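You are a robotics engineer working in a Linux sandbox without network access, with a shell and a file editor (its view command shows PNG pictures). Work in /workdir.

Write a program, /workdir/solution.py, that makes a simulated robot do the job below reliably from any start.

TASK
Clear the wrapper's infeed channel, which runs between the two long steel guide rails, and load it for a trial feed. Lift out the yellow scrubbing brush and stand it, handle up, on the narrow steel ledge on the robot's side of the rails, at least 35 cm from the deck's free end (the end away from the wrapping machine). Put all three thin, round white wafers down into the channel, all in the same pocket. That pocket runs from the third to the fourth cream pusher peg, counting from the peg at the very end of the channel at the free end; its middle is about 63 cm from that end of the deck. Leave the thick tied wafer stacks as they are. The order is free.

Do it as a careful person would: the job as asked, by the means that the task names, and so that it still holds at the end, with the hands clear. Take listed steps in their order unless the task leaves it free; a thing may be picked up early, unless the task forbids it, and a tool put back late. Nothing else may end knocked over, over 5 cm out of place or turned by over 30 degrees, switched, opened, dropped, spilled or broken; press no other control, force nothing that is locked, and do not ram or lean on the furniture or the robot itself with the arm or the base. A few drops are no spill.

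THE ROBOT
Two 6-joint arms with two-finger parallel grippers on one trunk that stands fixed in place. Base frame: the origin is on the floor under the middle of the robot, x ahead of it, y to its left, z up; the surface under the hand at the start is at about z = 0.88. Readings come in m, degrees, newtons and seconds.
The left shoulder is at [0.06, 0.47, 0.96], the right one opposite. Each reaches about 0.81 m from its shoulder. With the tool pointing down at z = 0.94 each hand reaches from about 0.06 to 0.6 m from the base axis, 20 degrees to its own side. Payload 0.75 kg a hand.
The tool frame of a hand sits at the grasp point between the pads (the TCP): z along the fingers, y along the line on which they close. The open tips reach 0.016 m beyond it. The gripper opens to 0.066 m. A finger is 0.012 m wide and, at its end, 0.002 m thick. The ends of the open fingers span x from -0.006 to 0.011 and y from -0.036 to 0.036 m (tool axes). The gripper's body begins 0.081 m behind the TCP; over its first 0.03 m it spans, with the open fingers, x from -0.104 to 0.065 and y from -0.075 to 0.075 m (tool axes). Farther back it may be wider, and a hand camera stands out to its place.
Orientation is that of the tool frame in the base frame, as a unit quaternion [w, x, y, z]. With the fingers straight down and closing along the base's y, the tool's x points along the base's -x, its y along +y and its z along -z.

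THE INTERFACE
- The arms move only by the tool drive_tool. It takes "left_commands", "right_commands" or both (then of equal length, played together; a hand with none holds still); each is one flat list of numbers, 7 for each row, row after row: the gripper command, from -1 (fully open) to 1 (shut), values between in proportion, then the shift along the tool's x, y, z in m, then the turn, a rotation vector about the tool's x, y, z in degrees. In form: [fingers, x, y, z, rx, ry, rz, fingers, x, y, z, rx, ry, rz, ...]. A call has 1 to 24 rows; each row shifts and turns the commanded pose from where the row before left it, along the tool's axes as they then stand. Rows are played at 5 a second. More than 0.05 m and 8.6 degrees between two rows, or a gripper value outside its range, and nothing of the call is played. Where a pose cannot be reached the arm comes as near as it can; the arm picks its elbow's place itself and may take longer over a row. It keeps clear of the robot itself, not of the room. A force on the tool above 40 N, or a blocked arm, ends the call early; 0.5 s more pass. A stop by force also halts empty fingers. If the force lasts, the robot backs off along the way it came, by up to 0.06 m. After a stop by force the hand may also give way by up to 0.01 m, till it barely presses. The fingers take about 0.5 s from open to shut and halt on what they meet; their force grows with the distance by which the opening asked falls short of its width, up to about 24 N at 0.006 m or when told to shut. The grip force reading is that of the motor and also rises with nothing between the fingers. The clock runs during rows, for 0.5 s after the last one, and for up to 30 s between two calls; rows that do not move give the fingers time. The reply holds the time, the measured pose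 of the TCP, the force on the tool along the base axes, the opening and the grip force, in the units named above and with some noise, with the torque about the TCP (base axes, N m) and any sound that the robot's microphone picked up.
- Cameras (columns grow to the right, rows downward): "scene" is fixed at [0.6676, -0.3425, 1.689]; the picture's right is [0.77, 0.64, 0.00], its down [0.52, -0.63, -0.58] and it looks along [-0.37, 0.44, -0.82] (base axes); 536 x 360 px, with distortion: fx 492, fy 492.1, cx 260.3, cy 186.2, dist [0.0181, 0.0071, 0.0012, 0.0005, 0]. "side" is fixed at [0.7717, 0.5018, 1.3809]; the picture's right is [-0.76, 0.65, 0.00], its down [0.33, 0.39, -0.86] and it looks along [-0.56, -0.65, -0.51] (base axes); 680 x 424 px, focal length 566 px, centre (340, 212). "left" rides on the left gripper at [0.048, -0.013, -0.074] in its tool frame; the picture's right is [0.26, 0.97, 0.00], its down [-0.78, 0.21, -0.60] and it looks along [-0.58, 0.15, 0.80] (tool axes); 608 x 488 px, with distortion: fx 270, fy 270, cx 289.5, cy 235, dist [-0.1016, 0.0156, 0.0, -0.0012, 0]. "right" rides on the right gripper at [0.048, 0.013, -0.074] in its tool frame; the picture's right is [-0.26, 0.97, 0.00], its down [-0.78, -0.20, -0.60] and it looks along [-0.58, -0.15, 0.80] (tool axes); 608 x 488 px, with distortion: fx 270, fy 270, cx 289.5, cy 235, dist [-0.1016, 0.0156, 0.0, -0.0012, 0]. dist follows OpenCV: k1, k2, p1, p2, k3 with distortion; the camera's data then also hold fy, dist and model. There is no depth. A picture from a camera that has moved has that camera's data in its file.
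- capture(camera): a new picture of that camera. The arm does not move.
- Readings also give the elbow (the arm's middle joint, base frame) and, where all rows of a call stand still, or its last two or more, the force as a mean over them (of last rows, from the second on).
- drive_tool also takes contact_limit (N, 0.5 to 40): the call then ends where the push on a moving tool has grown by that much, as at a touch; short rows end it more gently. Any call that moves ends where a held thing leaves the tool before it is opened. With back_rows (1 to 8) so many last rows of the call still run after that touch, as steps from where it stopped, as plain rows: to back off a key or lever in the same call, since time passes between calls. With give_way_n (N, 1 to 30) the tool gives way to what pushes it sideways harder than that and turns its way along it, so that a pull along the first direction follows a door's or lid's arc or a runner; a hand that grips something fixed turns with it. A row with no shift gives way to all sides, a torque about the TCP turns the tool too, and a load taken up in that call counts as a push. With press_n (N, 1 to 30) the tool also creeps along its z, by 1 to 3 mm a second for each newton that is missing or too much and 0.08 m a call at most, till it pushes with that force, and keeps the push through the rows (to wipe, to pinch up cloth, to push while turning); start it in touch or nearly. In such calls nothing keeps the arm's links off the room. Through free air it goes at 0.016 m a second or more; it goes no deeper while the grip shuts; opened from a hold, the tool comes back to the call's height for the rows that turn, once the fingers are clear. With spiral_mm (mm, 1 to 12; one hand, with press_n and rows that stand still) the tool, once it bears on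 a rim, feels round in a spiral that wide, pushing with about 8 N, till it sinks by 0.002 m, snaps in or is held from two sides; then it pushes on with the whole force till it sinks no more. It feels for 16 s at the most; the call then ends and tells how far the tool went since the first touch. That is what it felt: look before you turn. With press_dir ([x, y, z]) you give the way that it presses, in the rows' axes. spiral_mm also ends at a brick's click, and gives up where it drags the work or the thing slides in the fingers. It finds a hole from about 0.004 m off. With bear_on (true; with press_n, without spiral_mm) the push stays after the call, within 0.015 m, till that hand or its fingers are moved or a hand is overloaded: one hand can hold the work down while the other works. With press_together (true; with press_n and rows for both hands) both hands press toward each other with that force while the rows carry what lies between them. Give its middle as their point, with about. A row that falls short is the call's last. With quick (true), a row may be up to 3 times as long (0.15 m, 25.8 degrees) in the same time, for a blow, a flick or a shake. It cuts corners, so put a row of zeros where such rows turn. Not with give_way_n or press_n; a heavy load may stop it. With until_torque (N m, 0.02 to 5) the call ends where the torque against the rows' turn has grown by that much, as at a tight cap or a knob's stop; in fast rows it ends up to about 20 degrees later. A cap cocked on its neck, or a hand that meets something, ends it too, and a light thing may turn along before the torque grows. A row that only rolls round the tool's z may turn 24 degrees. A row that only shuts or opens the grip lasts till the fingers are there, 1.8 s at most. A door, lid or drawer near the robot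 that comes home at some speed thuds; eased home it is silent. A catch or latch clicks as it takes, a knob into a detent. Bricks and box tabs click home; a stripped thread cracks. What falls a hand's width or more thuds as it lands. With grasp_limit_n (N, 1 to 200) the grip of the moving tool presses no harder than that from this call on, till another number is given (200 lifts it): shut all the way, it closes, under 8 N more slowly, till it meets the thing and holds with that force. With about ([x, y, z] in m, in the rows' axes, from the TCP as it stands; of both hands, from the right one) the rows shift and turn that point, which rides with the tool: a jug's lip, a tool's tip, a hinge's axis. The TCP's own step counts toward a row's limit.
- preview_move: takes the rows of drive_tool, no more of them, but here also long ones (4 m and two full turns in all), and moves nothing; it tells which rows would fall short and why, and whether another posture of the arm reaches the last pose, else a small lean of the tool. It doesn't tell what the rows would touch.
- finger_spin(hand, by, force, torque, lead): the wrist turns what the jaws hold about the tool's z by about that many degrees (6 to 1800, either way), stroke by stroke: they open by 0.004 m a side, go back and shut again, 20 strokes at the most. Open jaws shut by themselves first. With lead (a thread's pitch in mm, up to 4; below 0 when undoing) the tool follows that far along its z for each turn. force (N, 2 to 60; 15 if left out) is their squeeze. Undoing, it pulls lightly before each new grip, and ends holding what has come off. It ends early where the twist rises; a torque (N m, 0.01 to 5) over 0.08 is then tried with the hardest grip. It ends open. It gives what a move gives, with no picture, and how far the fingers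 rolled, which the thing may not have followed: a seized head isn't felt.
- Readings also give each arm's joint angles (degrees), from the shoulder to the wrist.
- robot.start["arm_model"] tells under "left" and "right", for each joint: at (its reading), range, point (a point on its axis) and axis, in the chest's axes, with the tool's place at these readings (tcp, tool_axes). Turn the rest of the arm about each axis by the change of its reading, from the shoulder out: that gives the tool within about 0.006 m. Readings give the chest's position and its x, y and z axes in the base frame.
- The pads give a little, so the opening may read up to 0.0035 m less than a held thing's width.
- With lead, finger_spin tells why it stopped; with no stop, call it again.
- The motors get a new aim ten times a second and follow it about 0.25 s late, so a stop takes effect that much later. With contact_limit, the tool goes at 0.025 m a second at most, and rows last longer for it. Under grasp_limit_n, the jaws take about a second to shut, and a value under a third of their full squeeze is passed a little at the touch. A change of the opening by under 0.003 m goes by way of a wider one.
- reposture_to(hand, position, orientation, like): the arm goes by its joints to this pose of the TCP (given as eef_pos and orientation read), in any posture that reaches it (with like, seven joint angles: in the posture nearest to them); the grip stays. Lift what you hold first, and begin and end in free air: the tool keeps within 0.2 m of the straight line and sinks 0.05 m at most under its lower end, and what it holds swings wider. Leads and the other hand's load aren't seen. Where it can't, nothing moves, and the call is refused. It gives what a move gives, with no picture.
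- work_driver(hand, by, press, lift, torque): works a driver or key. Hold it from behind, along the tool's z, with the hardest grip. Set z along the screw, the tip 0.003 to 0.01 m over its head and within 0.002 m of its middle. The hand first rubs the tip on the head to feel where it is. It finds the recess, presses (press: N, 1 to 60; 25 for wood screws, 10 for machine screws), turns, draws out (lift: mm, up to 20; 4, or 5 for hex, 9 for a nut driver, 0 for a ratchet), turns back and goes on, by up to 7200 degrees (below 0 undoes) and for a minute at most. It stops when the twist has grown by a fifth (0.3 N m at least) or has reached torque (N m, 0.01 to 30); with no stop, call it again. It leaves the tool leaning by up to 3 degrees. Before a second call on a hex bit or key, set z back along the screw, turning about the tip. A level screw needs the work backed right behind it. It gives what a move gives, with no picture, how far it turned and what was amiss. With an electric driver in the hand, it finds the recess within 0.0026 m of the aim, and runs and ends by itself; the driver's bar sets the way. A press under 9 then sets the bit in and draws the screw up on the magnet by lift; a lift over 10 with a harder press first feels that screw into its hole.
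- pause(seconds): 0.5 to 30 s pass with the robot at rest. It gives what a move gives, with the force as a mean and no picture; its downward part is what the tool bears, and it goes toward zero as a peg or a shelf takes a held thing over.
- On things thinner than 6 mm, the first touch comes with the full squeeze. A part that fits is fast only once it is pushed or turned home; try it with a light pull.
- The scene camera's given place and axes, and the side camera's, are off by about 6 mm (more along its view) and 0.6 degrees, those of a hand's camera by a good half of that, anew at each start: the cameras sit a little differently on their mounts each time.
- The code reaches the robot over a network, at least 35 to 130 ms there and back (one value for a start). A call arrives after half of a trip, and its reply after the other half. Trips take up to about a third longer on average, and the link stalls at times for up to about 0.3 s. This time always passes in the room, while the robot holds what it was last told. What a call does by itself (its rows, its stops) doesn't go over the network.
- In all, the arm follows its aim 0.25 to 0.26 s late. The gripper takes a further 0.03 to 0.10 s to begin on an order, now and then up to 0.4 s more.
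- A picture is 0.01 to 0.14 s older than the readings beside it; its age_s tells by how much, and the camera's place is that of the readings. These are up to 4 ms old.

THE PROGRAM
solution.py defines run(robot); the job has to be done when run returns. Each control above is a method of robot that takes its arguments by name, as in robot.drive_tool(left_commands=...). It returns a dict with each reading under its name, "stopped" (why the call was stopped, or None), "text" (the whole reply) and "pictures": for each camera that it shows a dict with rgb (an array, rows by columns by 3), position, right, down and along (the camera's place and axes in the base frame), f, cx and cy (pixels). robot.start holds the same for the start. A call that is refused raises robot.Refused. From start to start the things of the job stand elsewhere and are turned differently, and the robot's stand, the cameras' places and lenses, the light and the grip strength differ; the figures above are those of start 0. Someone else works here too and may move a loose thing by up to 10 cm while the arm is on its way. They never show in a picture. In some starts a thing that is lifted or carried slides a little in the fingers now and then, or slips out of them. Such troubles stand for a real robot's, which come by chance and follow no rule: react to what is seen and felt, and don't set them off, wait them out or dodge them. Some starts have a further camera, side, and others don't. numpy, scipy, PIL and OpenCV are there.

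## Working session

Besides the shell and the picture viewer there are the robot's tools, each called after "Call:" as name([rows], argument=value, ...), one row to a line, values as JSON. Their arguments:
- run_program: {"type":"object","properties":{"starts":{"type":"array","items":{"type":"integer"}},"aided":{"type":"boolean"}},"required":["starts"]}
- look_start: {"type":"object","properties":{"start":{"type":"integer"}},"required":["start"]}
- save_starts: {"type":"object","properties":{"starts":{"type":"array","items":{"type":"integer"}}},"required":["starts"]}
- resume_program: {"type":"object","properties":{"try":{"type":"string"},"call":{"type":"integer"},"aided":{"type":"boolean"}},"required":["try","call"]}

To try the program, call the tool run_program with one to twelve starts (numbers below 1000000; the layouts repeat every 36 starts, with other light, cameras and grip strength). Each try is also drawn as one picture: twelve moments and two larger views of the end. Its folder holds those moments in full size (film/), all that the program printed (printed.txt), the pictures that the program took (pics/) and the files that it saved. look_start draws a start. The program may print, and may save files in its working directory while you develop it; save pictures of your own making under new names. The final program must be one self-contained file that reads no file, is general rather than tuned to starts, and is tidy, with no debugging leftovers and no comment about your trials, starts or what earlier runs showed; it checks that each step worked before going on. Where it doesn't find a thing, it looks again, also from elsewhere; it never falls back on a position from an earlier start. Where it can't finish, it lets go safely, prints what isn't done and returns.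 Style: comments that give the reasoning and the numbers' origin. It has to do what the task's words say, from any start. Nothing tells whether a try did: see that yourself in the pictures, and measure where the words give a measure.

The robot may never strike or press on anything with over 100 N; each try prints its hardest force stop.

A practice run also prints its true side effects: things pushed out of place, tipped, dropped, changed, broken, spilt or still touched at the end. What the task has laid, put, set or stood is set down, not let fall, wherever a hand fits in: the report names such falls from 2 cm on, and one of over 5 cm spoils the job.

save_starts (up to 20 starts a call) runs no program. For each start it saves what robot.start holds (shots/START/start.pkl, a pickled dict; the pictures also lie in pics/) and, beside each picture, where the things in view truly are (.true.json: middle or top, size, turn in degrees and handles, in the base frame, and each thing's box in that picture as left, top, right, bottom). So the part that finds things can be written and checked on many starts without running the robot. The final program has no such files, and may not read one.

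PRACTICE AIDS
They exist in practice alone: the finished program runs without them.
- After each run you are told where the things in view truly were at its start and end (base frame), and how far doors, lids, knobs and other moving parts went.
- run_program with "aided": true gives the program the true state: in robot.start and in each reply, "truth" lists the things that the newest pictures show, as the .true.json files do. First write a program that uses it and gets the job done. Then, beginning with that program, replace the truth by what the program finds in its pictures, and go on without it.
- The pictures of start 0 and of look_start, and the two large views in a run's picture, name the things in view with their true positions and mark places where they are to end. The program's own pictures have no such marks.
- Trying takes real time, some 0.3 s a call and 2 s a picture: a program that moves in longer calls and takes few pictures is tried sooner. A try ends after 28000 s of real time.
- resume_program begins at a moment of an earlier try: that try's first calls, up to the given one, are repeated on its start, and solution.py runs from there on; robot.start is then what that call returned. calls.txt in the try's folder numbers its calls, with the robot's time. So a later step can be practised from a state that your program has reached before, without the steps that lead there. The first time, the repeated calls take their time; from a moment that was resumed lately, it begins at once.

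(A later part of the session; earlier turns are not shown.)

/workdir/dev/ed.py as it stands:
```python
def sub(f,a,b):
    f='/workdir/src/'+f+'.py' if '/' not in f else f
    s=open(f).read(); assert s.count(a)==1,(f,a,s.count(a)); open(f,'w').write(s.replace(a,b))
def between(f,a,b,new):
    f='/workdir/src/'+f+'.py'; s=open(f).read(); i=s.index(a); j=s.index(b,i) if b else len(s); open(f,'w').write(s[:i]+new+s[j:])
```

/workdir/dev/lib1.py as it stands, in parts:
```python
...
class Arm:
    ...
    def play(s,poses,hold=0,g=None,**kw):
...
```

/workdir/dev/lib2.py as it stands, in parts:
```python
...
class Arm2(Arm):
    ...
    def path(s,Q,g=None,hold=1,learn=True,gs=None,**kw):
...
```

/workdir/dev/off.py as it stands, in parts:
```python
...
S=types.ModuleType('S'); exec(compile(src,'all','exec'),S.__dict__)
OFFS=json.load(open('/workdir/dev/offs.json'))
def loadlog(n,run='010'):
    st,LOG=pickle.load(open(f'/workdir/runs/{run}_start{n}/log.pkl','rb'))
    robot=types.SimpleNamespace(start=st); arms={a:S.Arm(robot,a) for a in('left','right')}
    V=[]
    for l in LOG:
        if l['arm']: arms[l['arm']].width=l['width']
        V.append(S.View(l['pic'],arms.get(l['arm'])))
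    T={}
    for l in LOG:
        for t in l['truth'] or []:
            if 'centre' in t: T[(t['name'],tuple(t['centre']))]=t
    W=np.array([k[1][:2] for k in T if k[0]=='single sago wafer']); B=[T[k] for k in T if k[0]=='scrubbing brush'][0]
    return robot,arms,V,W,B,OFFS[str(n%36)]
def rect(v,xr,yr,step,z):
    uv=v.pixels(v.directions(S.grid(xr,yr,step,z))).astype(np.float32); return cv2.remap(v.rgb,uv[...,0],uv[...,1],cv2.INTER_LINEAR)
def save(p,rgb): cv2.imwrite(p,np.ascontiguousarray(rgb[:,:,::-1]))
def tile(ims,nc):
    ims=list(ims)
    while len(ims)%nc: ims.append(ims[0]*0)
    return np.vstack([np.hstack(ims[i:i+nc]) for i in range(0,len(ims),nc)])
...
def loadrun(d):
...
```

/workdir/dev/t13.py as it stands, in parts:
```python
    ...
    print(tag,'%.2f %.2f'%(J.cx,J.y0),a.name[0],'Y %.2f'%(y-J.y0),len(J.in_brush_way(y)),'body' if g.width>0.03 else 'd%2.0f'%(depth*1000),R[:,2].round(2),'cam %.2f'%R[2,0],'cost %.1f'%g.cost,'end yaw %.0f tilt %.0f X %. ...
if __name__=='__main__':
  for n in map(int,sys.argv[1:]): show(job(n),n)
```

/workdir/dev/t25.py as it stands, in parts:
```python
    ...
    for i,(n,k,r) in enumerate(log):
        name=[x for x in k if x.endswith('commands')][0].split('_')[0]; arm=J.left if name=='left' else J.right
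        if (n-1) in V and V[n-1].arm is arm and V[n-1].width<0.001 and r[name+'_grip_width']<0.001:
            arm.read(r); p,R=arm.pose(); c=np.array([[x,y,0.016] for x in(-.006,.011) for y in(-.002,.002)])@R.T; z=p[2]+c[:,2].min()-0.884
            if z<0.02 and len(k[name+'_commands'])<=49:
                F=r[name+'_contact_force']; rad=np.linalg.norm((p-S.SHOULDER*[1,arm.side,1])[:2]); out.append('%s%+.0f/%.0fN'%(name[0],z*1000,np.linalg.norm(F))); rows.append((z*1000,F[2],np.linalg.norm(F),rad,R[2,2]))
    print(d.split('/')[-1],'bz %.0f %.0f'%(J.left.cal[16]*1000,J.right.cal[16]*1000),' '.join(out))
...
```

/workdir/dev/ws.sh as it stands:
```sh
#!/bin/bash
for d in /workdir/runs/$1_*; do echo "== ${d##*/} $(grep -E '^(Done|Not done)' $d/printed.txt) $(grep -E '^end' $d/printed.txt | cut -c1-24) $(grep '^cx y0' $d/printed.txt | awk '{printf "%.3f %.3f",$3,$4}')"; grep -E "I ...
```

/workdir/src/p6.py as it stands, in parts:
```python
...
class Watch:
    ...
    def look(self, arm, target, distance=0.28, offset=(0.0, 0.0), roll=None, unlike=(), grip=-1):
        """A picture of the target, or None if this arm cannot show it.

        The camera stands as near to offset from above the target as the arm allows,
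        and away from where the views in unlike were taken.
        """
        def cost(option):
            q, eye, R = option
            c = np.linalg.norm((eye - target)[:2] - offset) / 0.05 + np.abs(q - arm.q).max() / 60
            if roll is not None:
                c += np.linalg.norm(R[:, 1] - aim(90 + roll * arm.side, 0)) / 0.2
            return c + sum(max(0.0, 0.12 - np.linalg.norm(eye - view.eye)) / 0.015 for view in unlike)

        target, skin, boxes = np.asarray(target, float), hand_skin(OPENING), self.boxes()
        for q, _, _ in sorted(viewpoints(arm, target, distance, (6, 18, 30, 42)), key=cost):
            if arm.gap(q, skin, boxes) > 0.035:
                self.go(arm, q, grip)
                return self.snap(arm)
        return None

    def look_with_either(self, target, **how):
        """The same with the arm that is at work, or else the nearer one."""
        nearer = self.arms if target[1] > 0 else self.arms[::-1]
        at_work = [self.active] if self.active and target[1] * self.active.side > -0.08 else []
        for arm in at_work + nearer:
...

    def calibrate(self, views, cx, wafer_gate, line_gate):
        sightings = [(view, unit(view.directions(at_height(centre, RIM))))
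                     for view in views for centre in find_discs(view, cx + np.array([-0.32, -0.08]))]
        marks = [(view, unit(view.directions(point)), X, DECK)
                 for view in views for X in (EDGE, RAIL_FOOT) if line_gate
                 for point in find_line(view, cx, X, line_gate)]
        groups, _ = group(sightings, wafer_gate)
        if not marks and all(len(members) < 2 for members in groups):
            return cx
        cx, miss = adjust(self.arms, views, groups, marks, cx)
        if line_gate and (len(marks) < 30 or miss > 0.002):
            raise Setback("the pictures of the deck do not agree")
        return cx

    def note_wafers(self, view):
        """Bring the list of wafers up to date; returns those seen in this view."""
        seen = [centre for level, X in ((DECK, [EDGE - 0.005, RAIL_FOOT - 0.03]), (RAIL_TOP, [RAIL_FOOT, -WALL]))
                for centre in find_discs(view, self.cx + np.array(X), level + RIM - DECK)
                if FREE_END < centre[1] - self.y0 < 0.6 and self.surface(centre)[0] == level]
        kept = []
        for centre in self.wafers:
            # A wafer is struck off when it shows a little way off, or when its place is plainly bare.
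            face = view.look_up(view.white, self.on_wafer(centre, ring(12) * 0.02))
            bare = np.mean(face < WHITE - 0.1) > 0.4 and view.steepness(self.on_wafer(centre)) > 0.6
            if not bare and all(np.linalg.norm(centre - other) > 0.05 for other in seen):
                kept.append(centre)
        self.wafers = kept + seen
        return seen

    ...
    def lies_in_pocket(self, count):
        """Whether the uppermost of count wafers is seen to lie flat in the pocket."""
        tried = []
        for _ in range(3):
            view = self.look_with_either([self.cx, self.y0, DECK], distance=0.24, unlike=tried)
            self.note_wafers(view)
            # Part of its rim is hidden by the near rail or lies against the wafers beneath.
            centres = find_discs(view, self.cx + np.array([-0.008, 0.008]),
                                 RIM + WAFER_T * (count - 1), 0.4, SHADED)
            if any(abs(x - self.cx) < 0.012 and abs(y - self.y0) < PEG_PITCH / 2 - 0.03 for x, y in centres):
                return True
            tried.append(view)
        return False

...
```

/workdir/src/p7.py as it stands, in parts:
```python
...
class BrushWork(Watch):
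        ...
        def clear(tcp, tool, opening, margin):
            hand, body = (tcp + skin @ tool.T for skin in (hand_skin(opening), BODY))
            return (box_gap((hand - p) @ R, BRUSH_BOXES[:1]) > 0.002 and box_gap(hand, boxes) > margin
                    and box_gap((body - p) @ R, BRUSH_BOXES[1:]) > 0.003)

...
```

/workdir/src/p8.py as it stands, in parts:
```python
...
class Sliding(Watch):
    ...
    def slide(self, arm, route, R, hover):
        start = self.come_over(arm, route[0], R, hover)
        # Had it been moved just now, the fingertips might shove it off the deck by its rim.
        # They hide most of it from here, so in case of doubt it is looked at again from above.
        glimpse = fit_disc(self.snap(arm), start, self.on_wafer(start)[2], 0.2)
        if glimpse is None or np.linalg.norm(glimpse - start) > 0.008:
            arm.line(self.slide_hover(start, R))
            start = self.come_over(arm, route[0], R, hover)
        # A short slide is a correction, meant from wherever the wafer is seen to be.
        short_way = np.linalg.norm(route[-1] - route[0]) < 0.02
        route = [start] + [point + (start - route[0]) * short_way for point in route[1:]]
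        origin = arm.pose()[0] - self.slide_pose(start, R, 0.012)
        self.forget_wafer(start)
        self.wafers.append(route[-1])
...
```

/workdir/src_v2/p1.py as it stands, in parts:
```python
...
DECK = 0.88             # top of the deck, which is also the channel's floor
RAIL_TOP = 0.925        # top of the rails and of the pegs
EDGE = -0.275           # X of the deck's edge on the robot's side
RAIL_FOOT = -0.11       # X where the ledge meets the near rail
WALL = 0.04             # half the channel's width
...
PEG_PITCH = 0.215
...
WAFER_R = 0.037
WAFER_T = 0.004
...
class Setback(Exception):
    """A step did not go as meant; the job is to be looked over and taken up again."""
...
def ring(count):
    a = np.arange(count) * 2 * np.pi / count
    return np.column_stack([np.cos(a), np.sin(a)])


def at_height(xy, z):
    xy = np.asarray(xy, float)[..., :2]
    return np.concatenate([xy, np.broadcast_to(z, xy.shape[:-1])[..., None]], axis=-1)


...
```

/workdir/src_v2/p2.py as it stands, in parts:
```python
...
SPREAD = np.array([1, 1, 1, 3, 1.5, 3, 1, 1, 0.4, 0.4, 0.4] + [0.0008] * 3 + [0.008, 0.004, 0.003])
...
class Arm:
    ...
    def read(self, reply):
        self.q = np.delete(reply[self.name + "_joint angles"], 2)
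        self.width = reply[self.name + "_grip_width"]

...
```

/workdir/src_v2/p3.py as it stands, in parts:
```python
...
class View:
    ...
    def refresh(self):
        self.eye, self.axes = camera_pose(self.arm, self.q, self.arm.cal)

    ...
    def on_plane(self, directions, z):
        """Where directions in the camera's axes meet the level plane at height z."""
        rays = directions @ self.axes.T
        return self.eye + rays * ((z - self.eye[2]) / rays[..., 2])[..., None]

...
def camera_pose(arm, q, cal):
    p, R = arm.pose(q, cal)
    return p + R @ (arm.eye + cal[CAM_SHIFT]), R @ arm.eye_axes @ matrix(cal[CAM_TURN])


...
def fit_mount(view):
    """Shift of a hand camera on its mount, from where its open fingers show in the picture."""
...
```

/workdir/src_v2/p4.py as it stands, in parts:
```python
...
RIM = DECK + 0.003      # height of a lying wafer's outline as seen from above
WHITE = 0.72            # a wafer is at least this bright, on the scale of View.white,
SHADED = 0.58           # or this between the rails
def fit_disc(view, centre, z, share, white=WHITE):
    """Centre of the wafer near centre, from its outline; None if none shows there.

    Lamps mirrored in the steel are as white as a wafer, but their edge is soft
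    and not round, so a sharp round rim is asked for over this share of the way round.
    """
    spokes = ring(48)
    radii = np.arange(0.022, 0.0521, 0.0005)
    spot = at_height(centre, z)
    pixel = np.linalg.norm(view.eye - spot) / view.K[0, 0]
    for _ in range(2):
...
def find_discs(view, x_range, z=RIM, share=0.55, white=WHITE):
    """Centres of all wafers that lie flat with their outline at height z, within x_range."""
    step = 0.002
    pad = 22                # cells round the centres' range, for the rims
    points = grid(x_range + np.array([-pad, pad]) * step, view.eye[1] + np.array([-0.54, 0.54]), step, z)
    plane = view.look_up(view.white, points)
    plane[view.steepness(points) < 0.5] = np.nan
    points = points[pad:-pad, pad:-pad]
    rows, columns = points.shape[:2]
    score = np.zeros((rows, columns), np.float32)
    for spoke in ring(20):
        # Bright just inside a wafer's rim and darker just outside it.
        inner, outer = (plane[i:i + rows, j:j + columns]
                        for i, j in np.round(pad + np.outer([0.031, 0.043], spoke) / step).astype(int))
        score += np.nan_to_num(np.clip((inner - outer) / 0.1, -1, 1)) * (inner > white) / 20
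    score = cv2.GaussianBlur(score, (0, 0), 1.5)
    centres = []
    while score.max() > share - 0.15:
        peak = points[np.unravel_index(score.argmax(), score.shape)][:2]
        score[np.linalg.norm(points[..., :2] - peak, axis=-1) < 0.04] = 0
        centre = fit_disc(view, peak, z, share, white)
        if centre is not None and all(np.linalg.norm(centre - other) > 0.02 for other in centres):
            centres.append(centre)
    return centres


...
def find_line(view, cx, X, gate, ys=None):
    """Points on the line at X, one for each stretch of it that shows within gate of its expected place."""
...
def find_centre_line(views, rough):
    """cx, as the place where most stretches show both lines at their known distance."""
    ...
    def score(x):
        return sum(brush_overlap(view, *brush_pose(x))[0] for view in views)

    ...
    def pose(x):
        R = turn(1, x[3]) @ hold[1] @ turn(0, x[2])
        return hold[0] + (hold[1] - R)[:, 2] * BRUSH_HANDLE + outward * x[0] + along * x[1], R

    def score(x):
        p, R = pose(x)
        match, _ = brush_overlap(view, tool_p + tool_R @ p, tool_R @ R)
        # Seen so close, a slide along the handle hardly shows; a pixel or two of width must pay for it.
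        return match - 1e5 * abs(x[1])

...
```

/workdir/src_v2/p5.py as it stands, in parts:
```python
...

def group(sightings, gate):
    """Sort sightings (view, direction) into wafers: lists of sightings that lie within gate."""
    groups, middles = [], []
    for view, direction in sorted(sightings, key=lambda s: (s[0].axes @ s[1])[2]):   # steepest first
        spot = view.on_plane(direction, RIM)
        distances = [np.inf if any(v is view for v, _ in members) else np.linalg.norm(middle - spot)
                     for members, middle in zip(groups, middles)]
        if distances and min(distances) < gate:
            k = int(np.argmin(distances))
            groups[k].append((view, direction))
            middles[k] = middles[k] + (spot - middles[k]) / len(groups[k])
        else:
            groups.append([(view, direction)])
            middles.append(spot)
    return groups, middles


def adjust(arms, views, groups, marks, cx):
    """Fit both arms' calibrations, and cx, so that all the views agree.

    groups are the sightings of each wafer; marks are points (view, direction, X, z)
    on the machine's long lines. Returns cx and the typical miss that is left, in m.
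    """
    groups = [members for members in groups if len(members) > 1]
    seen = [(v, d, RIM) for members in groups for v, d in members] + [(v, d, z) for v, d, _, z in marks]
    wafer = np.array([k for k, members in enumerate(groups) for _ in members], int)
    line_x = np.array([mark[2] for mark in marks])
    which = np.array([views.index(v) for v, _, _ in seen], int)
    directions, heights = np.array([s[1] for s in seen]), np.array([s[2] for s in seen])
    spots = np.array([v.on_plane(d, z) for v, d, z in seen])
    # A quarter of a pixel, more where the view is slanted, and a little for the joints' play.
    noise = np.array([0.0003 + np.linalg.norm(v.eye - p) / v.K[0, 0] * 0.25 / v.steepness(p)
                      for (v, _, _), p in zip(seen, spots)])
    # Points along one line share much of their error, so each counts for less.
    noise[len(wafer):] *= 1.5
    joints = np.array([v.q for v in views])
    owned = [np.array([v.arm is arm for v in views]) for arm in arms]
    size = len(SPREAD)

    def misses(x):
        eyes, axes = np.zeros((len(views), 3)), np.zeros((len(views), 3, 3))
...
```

```bash
cd /workdir; cat > dev/t26.py <<'E'
from off import *
# replay the survey's calibration and show the residuals
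def replay(d,verbose=True):
    J,V,log=loadrun(d); s=int(d.split('start')[1]); CX,Y0=OFFS[str(s%36)]
    pr=open('/workdir/runs/'+d+'/printed.txt').read() if not d.startswith('/') else open(d+'/printed.txt').read()
    import re
    last=int(re.search(r'#(\d+) >move_brush',pr).group(1))
    views=[v for n,v in V.items() if v.arm and n<=last]
    return J,V,views,CX,Y0,log
if __name__=='__main__':
    J,V,views,CX,Y0,log=replay(sys.argv[1])
    print(J.cx,J.y0,CX,Y0)
    for v in views:
        n=[k for k in V if V[k] is v][0]
        ds=S.find_discs(v,J.cx+np.array([-0.32,-0.08]))
        e=S.find_line(v,J.cx,S.EDGE,0.012); f=S.find_line(v,J.cx,S.RAIL_FOOT,0.012)
        print(n,v.arm.name,v.eye.round(3),[list((c*1000).round(1)) for c in ds],'E',((e[:,0]-J.cx-S.EDGE)*1000).round(1),'F',((f[:,0]-J.cx-S.RAIL_FOOT)*1000).round(1))
E
cd dev; python3 t26.py 024_start1001 | sed 's/np.float64//g'
```

```text
0.561019406408156 -0.17999999999999977 0.55 -0.1725
5 left [0.288 0.408 1.209] [] E [-0.5 -0.5 -0.5 -0.2 -0.5 -0.5 -0.7  0.3  0.3  0.5  0.3  0.3  0.8  0.8] F [-0.5 -0.5 -0.7  7.5]
7 left [0.436 0.255 1.172] [] E [] F []
9 left [0.314 0.187 1.199] [] E [ 0.8  0.5  0.5  0.3  0.3  0.3  0.3 -0.2  0.   0.5  0.3  0.  -0.2  0. ] F [ 6.5 -0.5 -0.7  6.5]
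11 left [0.241 0.059 1.17 ] [] E [] F [-2.2 -2.2 -2.  -1.5 -0.5 -0.5]
13 left [0.319 0.124 1.104] [] E [ 0.8  0.  -0.5 -0.7] F [ 5.8  6.  -2. ]
15 left [0.305 0.07  1.104] [] E [ 0.3 -0.2  0.   0.   0.3] F [-5.2 -6.   6.5  7.  -1.7]
17 left [0.247 0.097 1.125] [[(386.3), (10.1)]] E [] F [-8.5 -7.7 -6.7 -6.  -5. ]
19 left [0.369 0.126 1.162] [[(383.0), (10.1)]] E [ 1.   0.   0.  -0.2 -0.7] F []
23 right [ 0.28  -0.41   1.203] [[(346.2), (-441.4)]] E [0.5 0.5 0.5 0.8 0.5 0.3 0.3 0.  0.5 0.3 0.5 0.5 0.5] F [-3.2 -3. ]
25 right [ 0.428 -0.257  1.176] [] E [] F []
27 right [ 0.308 -0.187  1.197] [[(345.4), (-442.2)]] E [ 0.5  1.   0.8  0.  -0.2 -0.2 -0.2 -0.2  0.   0.   0.   0.  -0.2  0. ] F [-2.2 -2. ]
29 right [ 0.232 -0.064  1.172] [[(387.9), (8.8)]] E [] F [-2.  -1.5 -0.2  0.5  1.8]
31 right [ 0.313 -0.13   1.106] [[(385.3), (11.5)]] E [-0.2 -0.2 -0.5 -0.2 -0.5  0.5] F [-0.5  8.5  8.8]
33 right [ 0.302 -0.074  1.108] [[(386.5), (10.3)]] E [ 0.3  0.5  0.3  0.  -0.2 -0.2 -0.7 -0.2] F [-0.5 -0.2  9.   9.3  1.5]
35 right [ 0.241 -0.099  1.124] [[(386.0), (10.2)]] E [] F [-3.  -3.  -2.5 -2.5]
37 right [ 0.363 -0.132  1.164] [[(384.3), (10.6)]] E [0.  0.3 0.  0.3 0.  0. ] F [4.8 0.5 0.8]
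40 right [ 0.348 -0.749  1.182] [] E [-1.2 -1.5 -1.7 -2.2  7.8] F [-4.5]
```

```bash
cd /workdir/dev; cat v.py; python3 v.py 024_start1001 5 9 11 13 15 17 19 23 27 29 31 33
```

```text
import sys; sys.path.insert(0,'/workdir/dev')
from off import *
d=sys.argv[1]; d='/workdir/runs/'+d if d!='last' else lastrun()
st,views,log=pickle.load(open(d+'/log.pkl','rb')); ns=[l['n'] for l in views]; print(ns)
want=[ns[int(a)] if a.startswith('-') else int(a) for a in sys.argv[2:]]
ims=[]
for n in want:
    im=np.array([l for l in views if l['n']==n][0]['pic']['rgb']); im=cv2.resize(im,(608,488)); cv2.putText(im,str(n),(5,25),0,0.8,(255,0,0),2); ims.append(im)
im=tile(ims,min(len(ims),3 if len(ims)>4 else 2))
if im.shape[1]>1500: im=cv2.resize(im,None,fx=0.8,fy=0.8,interpolation=cv2.INTER_AREA)
save('/tmp/v.png',im)
[3, 5, 7, 9, 11, 13, 15, 17, 19, 23, 25, 27, 29, 31, 33, 35, 37, 40, 42, 44, 46, 48, 50, 52, 56, 65, 67, 69, 77, 79, 81, 88, 90, 92, 94, 104, 106, 108, 110, 112, 120, 122, 124, 126, 128, 136, 145, 152, 154, 158, 161, 170, 173, 175, 177, 179, 187, 196, 203, 205, 208, 210, 213, 222, 225, 227, 229, 232, 240, 251, 258, 261, 263, 265, 268, 270, 273]
```

View /tmp/v.png

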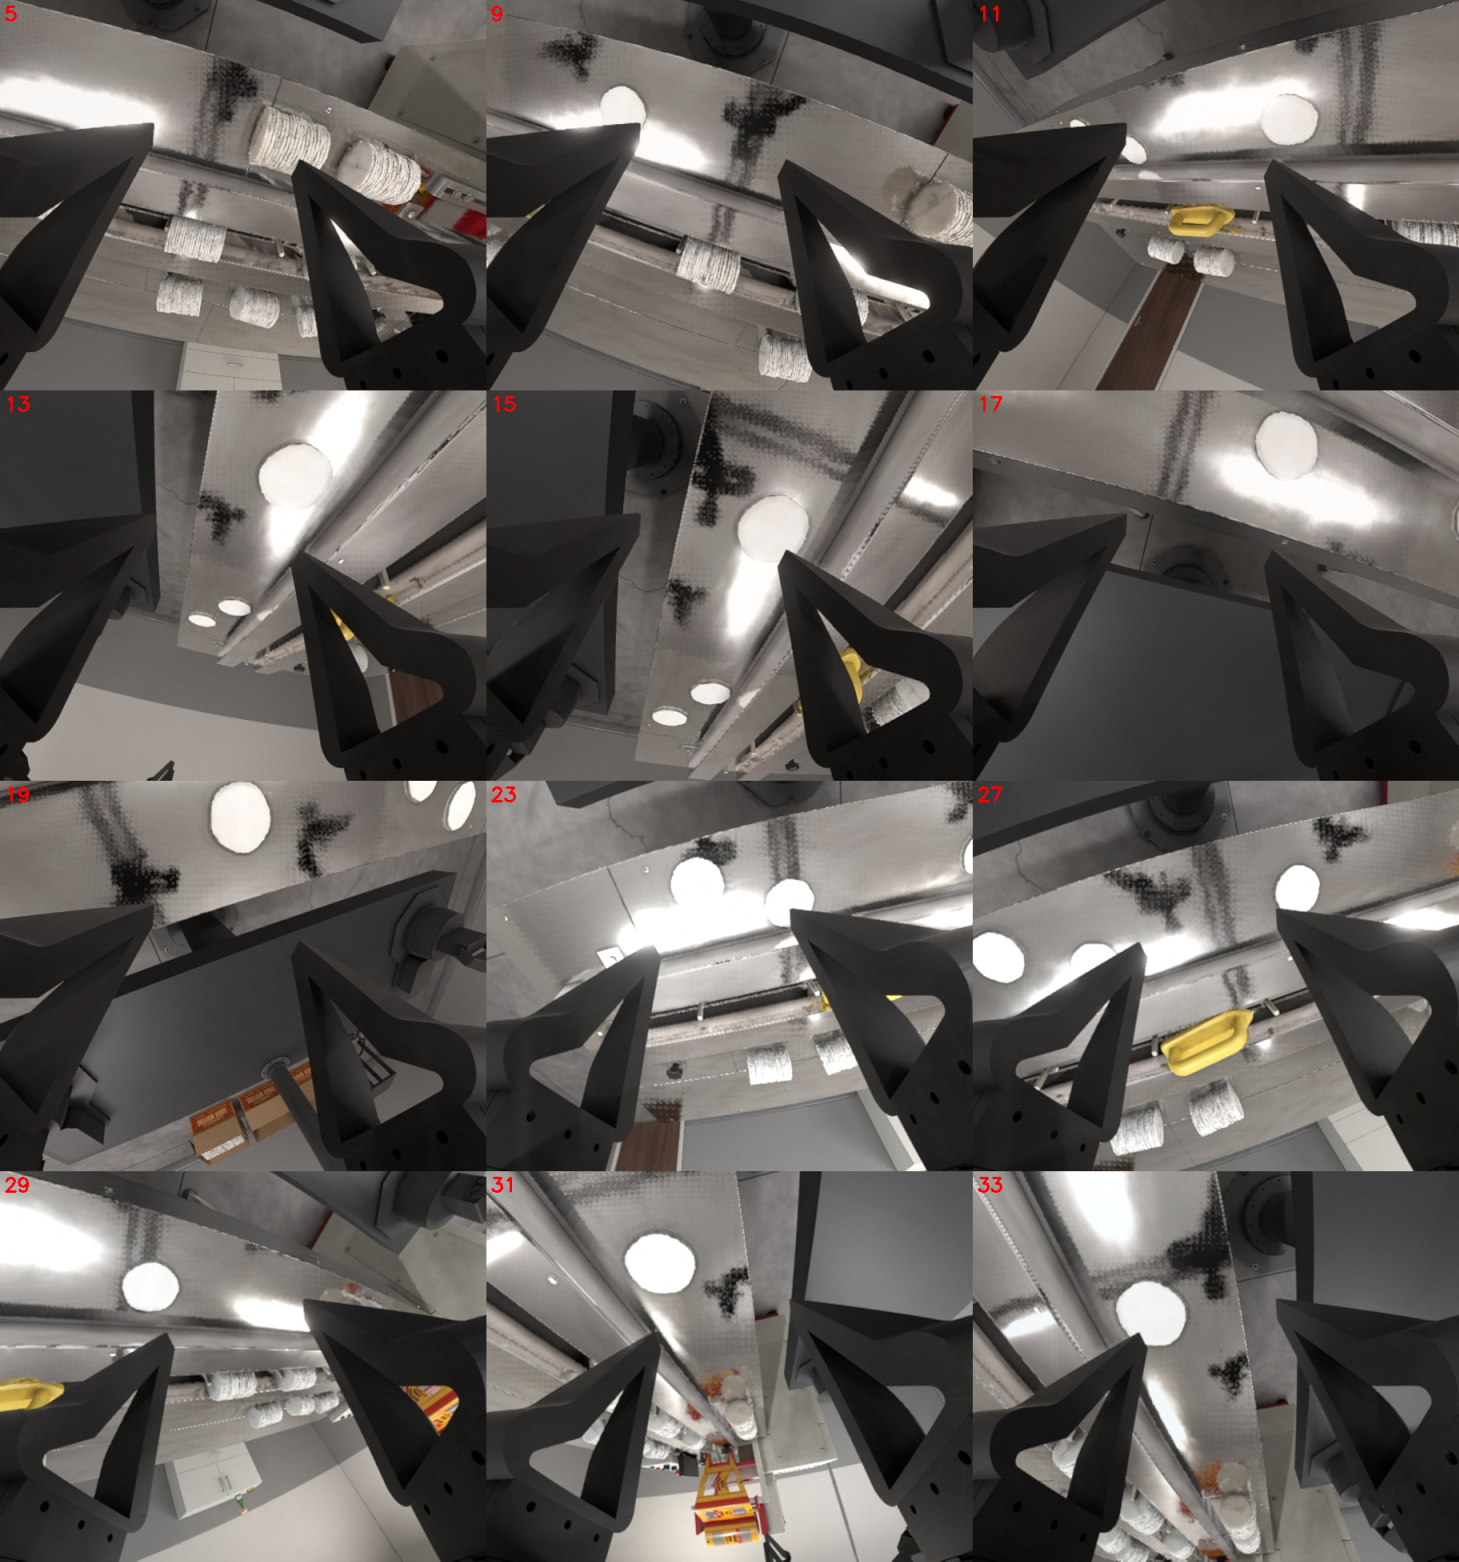

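```bash
cd /workdir/dev; cat > t27.py <<'E'
from t26 import *
J,V,views,CX,Y0,log=replay(sys.argv[1])
ims=[]
for n in map(int,sys.argv[2:]):
    v=V[n]; y=v.eye[1]-0.1*v.arm.side
    im=rect(v,(J.cx-0.30,J.cx-0.04),(y-0.15,y+0.15),0.0005,0.88).copy()
    for X in (S.EDGE,S.RAIL_FOOT):
        r=int((X+0.30)/0.0005); im[r,::6]=(255,0,0)
    cv2.putText(im,str(n),(5,25),0,0.8,(255,0,0),2); ims.append(im)
save('/tmp/v.png',tile([i[:520,:600] for i in ims],3))
E
python3 t27.py 024_start1001 9 11 13 15 29 33
```

```text
(no output)
```

View /tmp/v.png

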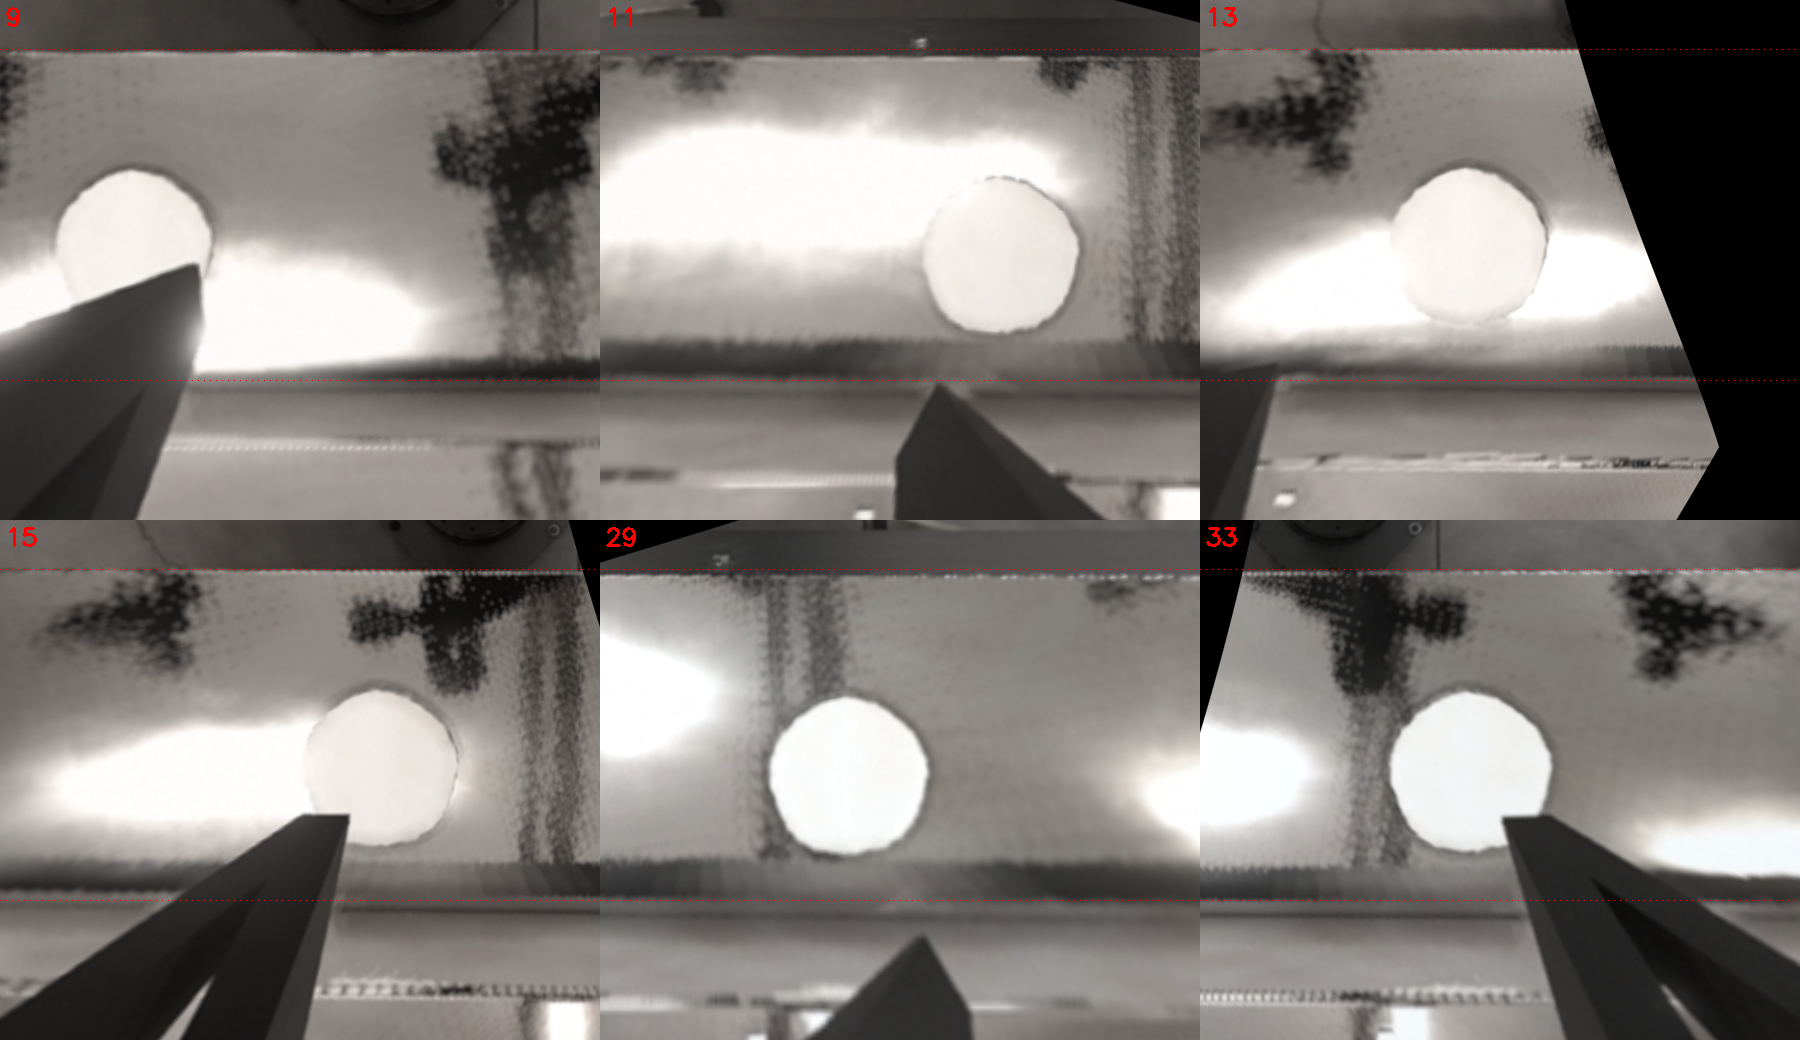

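```bash
cd /workdir/dev; cat > t28.py <<'E'
from t26 import *
import re
s2=src.replace("        return None\n    return centre\n\n\ndef find_discs","        return None\n    RAD.append((radius,on_rim,pixel))\n    return centre\n\n\ndef find_discs")
assert s2!=src
exec(compile(s2,'all','exec'),S.__dict__); S.RAD=[]
for d in sorted(glob.glob('/workdir/runs/02[0124]*')+glob.glob('/workdir/runs/01[79]*')):
    try: J,V,views,CX,Y0,log=replay(d)
    except Exception as e: print(d,e); continue
    out={'left':[],'right':[]}
    for v in views:
        S.RAD.clear(); S.find_discs(v,J.cx+np.array([-0.32,-0.08])); out[v.arm.name]+=[r[0]*1000 for r in S.RAD]
    print(d.split('/')[-1].ljust(14),'dcx %4.0f bz %3.0f %3.0f'%((J.cx-CX)*1000,J.left.cal[16]*1000,J.right.cal[16]*1000),' | '.join('%d: %.1f sd %.2f'%(len(o),np.median(o),np.std(o)) if o else '-' for o in out.values()))
E
python3 t28.py
```

```text
017_start12    dcx    1 bz  -5  -6 15: 36.4 sd 0.16 | 13: 36.5 sd 0.31
017_start2     dcx    3 bz  -0   0 9: 36.9 sd 0.29 | 7: 37.0 sd 0.26
017_start29    dcx   11 bz  -2   2 6: 37.1 sd 0.10 | 10: 37.2 sd 0.20
017_start3     dcx    1 bz   4   1 10: 36.8 sd 0.26 | 13: 37.1 sd 0.37
017_start32    dcx    1 bz  15  -3 13: 37.6 sd 0.42 | 14: 38.2 sd 0.75
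017_start34    dcx   -0 bz  -1  -0 10: 37.0 sd 0.23 | 10: 37.0 sd 0.24
017_start5     dcx    4 bz   1  -0 13: 36.9 sd 0.35 | 14: 37.0 sd 0.32
017_start8     dcx   -4 bz   1   0 13: 37.2 sd 0.35 | 15: 37.5 sd 0.42
019_start29    dcx   11 bz  -3   1 5: 37.0 sd 0.10 | 11: 37.2 sd 0.20
019_start32    dcx    2 bz   3  -4 13: 37.4 sd 0.17 | 13: 37.7 sd 0.48
019_start34    dcx   -0 bz  -2  -2 10: 37.0 sd 0.23 | 10: 37.0 sd 0.23
019_start5     dcx    4 bz   2  -0 13: 36.9 sd 0.32 | 14: 37.0 sd 0.34
019_start68    dcx    1 bz   2   1 13: 37.0 sd 0.25 | 12: 37.0 sd 0.27
019_start70    dcx   -0 bz  -2  -1 10: 37.1 sd 0.27 | 11: 37.2 sd 0.20
020_start0     dcx   -0 bz  -1   1 13: 37.3 sd 0.40 | 15: 37.1 sd 0.20
020_start1     dcx    3 bz   4   4 12: 37.2 sd 0.44 | 11: 37.4 sd 0.38
020_start12    dcx    2 bz  -5  -6 15: 36.3 sd 0.19 | 13: 36.6 sd 0.34
020_start15    dcx   -4 bz   4   3 15: 37.1 sd 0.41 | 14: 37.1 sd 0.36
020_start17    dcx   -2 bz   2   0 15: 37.2 sd 0.24 | 17: 37.3 sd 0.32
020_start25    dcx   -4 bz  -1   2 15: 37.2 sd 0.35 | 11: 37.1 sd 0.16
020_start3     dcx    1 bz   3   1 10: 36.8 sd 0.22 | 12: 37.1 sd 0.33
020_start6     dcx   -4 bz -11   3 11: 37.1 sd 0.36 | 12: 37.5 sd 0.36
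021_start29    dcx   11 bz  -2   1 5: 37.0 sd 0.09 | 14: 37.1 sd 0.19
021_start32    dcx    2 bz   3  -1 13: 37.2 sd 0.20 | 13: 37.3 sd 0.36
021_start34    dcx    0 bz  -1  -0 11: 37.0 sd 0.30 | 11: 37.0 sd 0.24
021_start41    dcx    4 bz   2  -1 10: 36.9 sd 0.31 | 13: 37.0 sd 0.27
021_start44    dcx   -4 bz   2  -1 14: 37.1 sd 0.34 | 15: 37.0 sd 0.23
021_start5     dcx    4 bz   1   1 13: 36.9 sd 0.27 | 13: 37.1 sd 0.28
021_start65    dcx   12 bz  -4  -2 6: 38.4 sd 0.47 | 11: 38.2 sd 0.63
021_start8     dcx   -4 bz   1  -0 13: 37.1 sd 0.34 | 15: 37.6 sd 0.44
022_start0     dcx   -0 bz  -0   0 13: 37.3 sd 0.44 | 11: 37.2 sd 0.14
022_start13    dcx    4 bz   2   2 13: 37.0 sd 0.32 | 13: 37.2 sd 0.17
022_start17    dcx   -1 bz   3  -0 15: 37.2 sd 0.23 | 18: 37.2 sd 0.29
022_start23    dcx   -4 bz   3   1 15: 37.1 sd 0.23 | 16: 37.1 sd 0.19
022_start25    dcx   -4 bz  -1   1 14: 37.3 sd 0.37 | 11: 37.1 sd 0.13
024_start1001  dcx   11 bz  15   4 2: 37.9 sd 0.08 | 7: 38.9 sd 0.66
```

```bash
cd /workdir; grep -n "fit_disc\|find_discs" src/*.py; sed -n 140,150p src/p4.py; cat dev/ed.py; python3 - <<'E'
import sys; sys.path.insert(0,'dev'); from ed import *
sub('p4','''    """Centre of the wafer near centre, from its outline; None if none shows there.
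''','''    """Centre and apparent radius of the wafer near centre, from its outline; None if none shows there.
''')
sub('p4','''        return None
    return centre


def find_discs(view, x_range, z=RIM, share=0.55, white=WHITE):
    """Centres of all wafers that lie flat with their outline at height z, within x_range."""''','''        return None
    return centre, radius


def find_discs(view, x_range, z=RIM, share=0.55, white=WHITE):
    """The same of all wafers that lie flat with their outline at height z, within x_range."""''')
sub('p4','''    centres = []
    while score.max()''','''    discs = []
    while score.max()''')
sub('p4','''        centre = fit_disc(view, peak, z, share, white)
        if centre is not None and all(np.linalg.norm(centre - other) > 0.02 for other in centres):
            centres.append(centre)
    return centres''','''        disc = fit_disc(view, peak, z, share, white)
        if disc is not None and all(np.linalg.norm(disc[0] - other) > 0.02 for other, _ in discs):
            discs.append(disc)
    return discs''')
sub('p6','''        seen = [centre for level, X in ((DECK, [EDGE - 0.005, RAIL_FOOT - 0.03]), (RAIL_TOP, [RAIL_FOOT, -WALL]))
                for centre in find_discs(''','''        seen = [centre for level, X in ((DECK, [EDGE - 0.005, RAIL_FOOT - 0.03]), (RAIL_TOP, [RAIL_FOOT, -WALL]))
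                for centre, _ in find_discs(''')
sub('p6','''            centres = find_discs(view, self.cx + np.array([-0.008, 0.008]),
                                 RIM + WAFER_T * (count - 1), 0.4, SHADED)
            if any(abs(x - self.cx) < 0.012 and abs(y - self.y0) < PEG_PITCH / 2 - 0.03 for x, y in centres):''','''            discs = find_discs(view, self.cx + np.array([-0.008, 0.008]), RIM + WAFER_T * (count - 1), 0.4, SHADED)
            if any(abs(x - self.cx) < 0.012 and abs(y - self.y0) < PEG_PITCH / 2 - 0.03 for (x, y), _ in discs):''')
sub('p8','np.linalg.norm(glimpse - start)','np.linalg.norm(glimpse[0] - start)')
between('p5','def group(',None,'''def group(sightings, gate):
    """Sort sightings (view, directions of points round a rim) into wafers: lists of those that lie within gate."""
    groups, middles = [], []
    for view, rim in sorted(sightings, key=lambda s: (s[0].axes @ s[1][0])[2]):     # steepest first
        spot = view.on_plane(rim, RIM).mean(axis=0)
        distances = [np.inf if any(v is view for v, _ in members) else np.linalg.norm(middle - spot)
                     for members, middle in zip(groups, middles)]
        if distances and min(distances) < gate:
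            k = int(np.argmin(distances))
            groups[k].append((view, rim))
            middles[k] = middles[k] + (spot - middles[k]) / len(groups[k])
        else:
            groups.append([(view, rim)])
            middles.append(spot)
    return groups, middles


def adjust(arms, views, groups, middles, marks, cx):
    """Fit both arms' calibrations, and cx, so that all the views agree and the wafers have their true size.

    groups are the sightings of each wafer, about its middle; marks are points (view, direction, X)
    on the deck's long lines. Returns cx and the typical miss that is left, in m.
    """
    sightings = [sighting for members in groups for sighting in members]
    wafer = np.array([k for k, members in enumerate(groups) for _ in members], int)
    camera = np.array([arms.index(v.arm) for v, _ in sightings], int)
    seen = [(v, d, RIM) for v, rim in sightings for d in rim] + [(v, d, DECK) for v, d, _ in marks]
    on_rims, line_x = len(seen) - len(marks), np.array([X for _, _, X in marks])
    which = np.array([views.index(v) for v, _, _ in seen], int)
    directions, heights = np.array([s[1] for s in seen]), np.array([s[2] for s in seen])
    # A quarter of a pixel, more where the view is slanted, and a little for the joints' play.
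    noise = np.array([0.0003 + (v.eye[2] - z) / v.K[0, 0] * 0.25 / (v.axes @ d)[2] ** 2 for v, d, z in seen])
    # Points along one line share much of their error, so each counts for less.
    noise = np.r_[np.tile(noise[:on_rims:4], 2), noise[:on_rims:4] * RN, noise[on_rims:] * 1.5]
    joints = np.array([v.q for v in views])
    owned = [np.array([v.arm is arm for v in views]) for arm in arms]
    size = len(SPREAD)

    # x holds each arm's calibration in units of SPREAD, and then in mm: by how much each
    # camera's bloom enlarges a white disc, cx, and the wafers' places.
    def misses(x):
        eyes, axes = np.zeros((len(views), 3)), np.zeros((len(views), 3, 3))
        for k, arm in enumerate(arms):
            cal = arm.cal_prior + x[k * size:(k + 1) * size] * SPREAD
            eyes[owned[k]], axes[owned[k]] = camera_pose(arm, joints[owned[k]], cal)
        rays = np.einsum("nij,nj->ni", axes[which], directions)
        p = eyes[which] + rays * ((heights - eyes[which, 2]) / rays[:, 2])[:, None]
        bloom, line, places = np.split(x[2 * size:] / 1000, [2, 3])
        rims = p[:on_rims, :2].reshape(-1, 4, 2)
        centres = rims.mean(axis=1)
        radii = np.linalg.norm(rims - centres[:, None], axis=2).mean(axis=1)
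        return np.r_[(centres - places.reshape(-1, 2)[wafer]).T.ravel(), radii - WAFER_R - bloom[camera],
                     p[on_rims:, 0] - line_x - line]

    # Bloom stays within about 0.2 mm. The last term only keeps cx where it was as long as no line has been found.
    def residuals(x):
        return np.r_[misses(x) / noise, x[:2 * size], x[2 * size:2 * size + 2] / BL, (x[2 * size + 2] - cx * 1000) / 100]

    start = np.concatenate([(arm.cal - arm.cal_prior) / SPREAD for arm in arms] + [[0, 0, cx * 1000]]
                           + [middle[:2] * 1000 for middle in middles])
    fit = least_squares(residuals, start, loss="soft_l1", max_nfev=25)
    for k, arm in enumerate(arms):
        arm.cal = arm.cal_prior + fit.x[k * size:(k + 1) * size] * SPREAD
    for view in views:
        view.refresh()
    return fit.x[2 * size + 2] / 1000, float(np.median(np.abs(misses(fit.x))))


RN, BL = 0.6, 0.2
''')
between('p6','    def calibrate(self','    def note_wafers','''    def calibrate(self, views, cx, wafer_gate, line_gates=()):
        """One round of the fit, with what shows within the gates (the lines': edge, then foot); returns cx."""
        sightings = [(view, view.directions(at_height(centre + ring(4) * radius, RIM)))
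                     for view in views for centre, radius in find_discs(view, cx + np.array([-0.32, -0.08]))]
        marks = [(view, view.directions(point), X) for view in views for X, gate in zip((EDGE, RAIL_FOOT), line_gates)
                 for point in find_line(view, cx, X, gate)]
        if not marks and not sightings:
            return cx
        cx, miss = adjust(self.arms, views, *group(sightings, wafer_gate), marks, cx)
        if line_gates and (len(marks) < 30 or miss > 0.002):
            raise Setback("the pictures of the deck do not agree")
        return cx

''')
E
sed -i 's/ \* 0.25 \/ (v.axes @ d)\[2\] \*\* 2 for v, d, z in seen\])/ * 0.25 \/ (v.axes @ unit(d))[2] ** 2 for v, d, z in seen])/' src/p5.py
sed -i 's/key=lambda s: (s\[0\].axes @ s\[1\]\[0\])\[2\]):     # steepest first/key=lambda s: (s[0].axes @ unit(s[1][0]))[2]):    # steepest first/' src/p5.py
cat > dev/t29.py <<'E'
from t26 import *
from multiprocessing import Pool
def contacts(J,V,log):
    out=[]
    for i,(n,k,r) in enumerate(log):
        name=[x for x in k if x.endswith('commands')][0].split('_')[0]; arm=J.left if name=='left' else J.right
        if (n-1) in V and V[n-1].arm is arm and V[n-1].width<0.001 and r[name+'_grip_width']<0.001 and len(k[name+'_commands'])<=49:
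            arm.read(r); p,R=arm.pose(); c=np.array([[x,y,0.016] for x in(-.006,.011) for y in(-.002,.002)])@R.T; z=p[2]+c[:,2].min()-0.884
            out.append((n,name,z,r[name+'_contact_force'][2]))
    return out
def sched(J,views,rough,which):
    if which==0:
        for g in (0.05,0.02): J.calibrate(views[:-1],rough,g)
        cx=J.calibrate(views[:-1],S.find_centre_line(views[:-1],rough),0.01,(0.012,0.012))
        views[-1].refresh(); return J.calibrate(views,cx,0.006,(0.004,0.004))
    if which==1:
        for g in (0.05,0.02): J.calibrate(views[:-1],rough,g)
        cx=J.calibrate(views[:-1],S.find_centre_line(views[:-1],rough),0.01,(0.012,))
        views[-1].refresh(); return J.calibrate(views,cx,0.006,(0.004,0.004))
    if which==2:
        for g in (0.05,0.02): J.calibrate(views[:-1],rough,g)
        cx=J.calibrate(views[:-1],S.find_centre_line(views[:-1],rough),0.01,(0.012,))
        views[-1].refresh(); return J.calibrate(views,cx,0.006,(0.004,))
def one(a):
    d,which,RN,BL=a; S.RN,S.BL=RN,BL
    J,V,views,CX,Y0,log=replay(d)
    old=contacts(J,V,log); keep=[i for i,c in enumerate(old) if c[2]<0.004+0.008*('1001' in d) and ('1001' not in d or c[3]>20)]
    for arm in J.arms:
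        arm.cal=np.zeros(17); arm.cal_prior=np.zeros(17)
    for v in views: v.refresh()
    for arm in J.arms:
        arm.cal_prior[S.CAM_SHIFT]=arm.cal[S.CAM_SHIFT]=np.median([S.fit_mount(v) for v in views[:-1] if v.arm is arm],axis=0)
    for v in views: v.refresh()
    t=time.time()
    try: cx=sched(J,views,CX+0.01,which)
    except S.Setback as e: return d,str(e)
    new=contacts(J,V,log)
    def m(cs): return {a:np.mean([cs[i][2] for i in keep if cs[i][1]==a] or [np.nan])*1000 for a in('left','right')}
    return d,m(old),m(new),(cx-CX)*1000,J.left.cal[16]*1000,J.right.cal[16]*1000,time.time()-t
if __name__=='__main__':
    import warnings; warnings.simplefilter('ignore')
    ds=sorted(glob.glob('/workdir/runs/02[0124]*')+glob.glob('/workdir/runs/017_start[23]')+glob.glob('/workdir/runs/017_start32')+glob.glob('/workdir/runs/019_start[67]?'))
    for spec in sys.argv[1:]:
        w,RN,BL=eval(spec); print(spec); E=[]
        with Pool() as P:
            for r in P.map(one,[(d,w,RN,BL) for d in ds]):
                if len(r)==2: print(r); continue
                E+=[v for v in r[2].values() if np.isfinite(v)]
                if len(sys.argv)==2: print(r[0].split('/')[-1].ljust(14),'old %5.1f %5.1f  new %5.1f %5.1f  dcx %3.0f bz %3.0f %3.0f  %.0fs'%(*r[1].values(),*r[2].values(),*r[3:]))
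        E=np.array(E); print('mean %.2f sd %.2f min %.1f max %.1f'%(E.mean(),E.std(),E.min(),E.max()))
E
nproc; cd dev; time OMP_NUM_THREADS=1 OPENBLAS_NUM_THREADS=1 python3 t29.py "1,0.6,0.2"
```

```text
src/p4.py:12:def fit_disc(view, centre, z, share, white=WHITE):
src/p4.py:44:def find_discs(view, x_range, z=RIM, share=0.55, white=WHITE):
src/p4.py:64:        centre = fit_disc(view, peak, z, share, white)
src/p6.py:150:                     for view in views for centre in find_discs(view, cx + np.array([-0.32, -0.08]))]
src/p6.py:165:                for centre in find_discs(view, self.cx + np.array(X), level + RIM - DECK)
src/p6.py:214:            centres = find_discs(view, self.cx + np.array([-0.008, 0.008]),
src/p8.py:104:        glimpse = fit_disc(self.snap(arm), start, self.on_wafer(start)[2], 0.2)
    # Mirror images make steps too, but the deck's long lines run on past those.
    beyond = np.searchsorted(np.sort(lines), candidates + FREE_END - 0.03)
    best = np.argmax(comb + 2 * end - 0.3 * beyond)
    return candidates[best], comb[best] > 1.5 and end[best] > 0.5


# --------------------------------------------------------------------------
# Finding the brush
# --------------------------------------------------------------------------

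# The brush's yellow parts: x runs toward its pointed end, z up from the bristle tips.
def sub(f,a,b):
    f='/workdir/src/'+f+'.py' if '/' not in f else f
    s=open(f).read(); assert s.count(a)==1,(f,a,s.count(a)); open(f,'w').write(s.replace(a,b))
def between(f,a,b,new):
    f='/workdir/src/'+f+'.py'; s=open(f).read(); i=s.index(a); j=s.index(b,i) if b else len(s); open(f,'w').write(s[:i]+new+s[j:])
2
1,0.6,0.2
017_start2     old   nan   0.5  new   nan   0.5  dcx   3 bz  -0   0  2s
017_start3     old   0.3  -0.1  new   0.2   0.0  dcx   1 bz   4   2  2s
017_start32    old   nan   nan  new   nan   nan  dcx   1 bz   0  -0  2s
019_start68    old   nan   nan  new   nan   nan  dcx   1 bz   1   0  2s
019_start70    old   nan   nan  new   nan   nan  dcx  -0 bz  -2  -1  2s
020_start0     old   nan   nan  new   nan   nan  dcx  -0 bz   0   0  2s
020_start1     old   nan   nan  new   nan   nan  dcx   3 bz   5   4  2s
020_start12    old   nan  -5.6  new   nan  -4.8  dcx   2 bz  -3  -3  2s
020_start15    old   nan   nan  new   nan   nan  dcx  -4 bz   4   3  2s
020_start17    old   nan   nan  new   nan   nan  dcx  -2 bz   3   1  2s
020_start25    old   nan  -0.2  new   nan  -0.4  dcx  -4 bz  -0   2  2s
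020_start3     old   nan   nan  new   nan   nan  dcx   1 bz   3   2  2s
020_start6     old   nan  -1.6  new   nan  -2.2  dcx  -3 bz   0   3  2s
021_start29    old   nan   0.4  new   nan   0.5  dcx  11 bz  -2   1  2s
021_start32    old   0.0   nan  new  -1.0   nan  dcx   1 bz  -0   0  2s
('/workdir/runs/021_start34', 'the pictures of the deck do not agree')
021_start41    old   nan   0.1  new   nan   0.1  dcx   4 bz   2  -1  2s
021_start44    old   nan   0.2  new   nan   0.2  dcx  -4 bz   2  -0  2s
021_start5     old   nan  -0.4  new   nan  -0.4  dcx   4 bz   1   1  2s
021_start65    old   nan   2.8  new   nan   0.2  dcx  11 bz  -1   1  2s
021_start8     old  -0.6  -0.5  new  -0.6  -0.5  dcx  -4 bz   1   0  2s
022_start0     old  -0.2   0.3  new  -0.5   0.1  dcx  -0 bz  -0  -0  2s
022_start13    old   nan   0.2  new   nan   0.2  dcx   4 bz   2   2  2s
022_start17    old   0.3  -0.4  new   0.1  -0.5  dcx  -1 bz   3   0  2s
022_start23    old   0.0   nan  new  -0.0   nan  dcx  -4 bz   3   1  2s
022_start25    old  -1.0  -0.0  new  -1.1  -0.0  dcx  -4 bz  -1   2  2s
024_start1001  old   nan   7.8  new   nan   0.2  dcx  11 bz  -4   1  2s
mean -0.42 sd 1.10 min -4.8 max 0.5
real	1m6.365s
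user	2m1.252s
sys	0m6.433s
```

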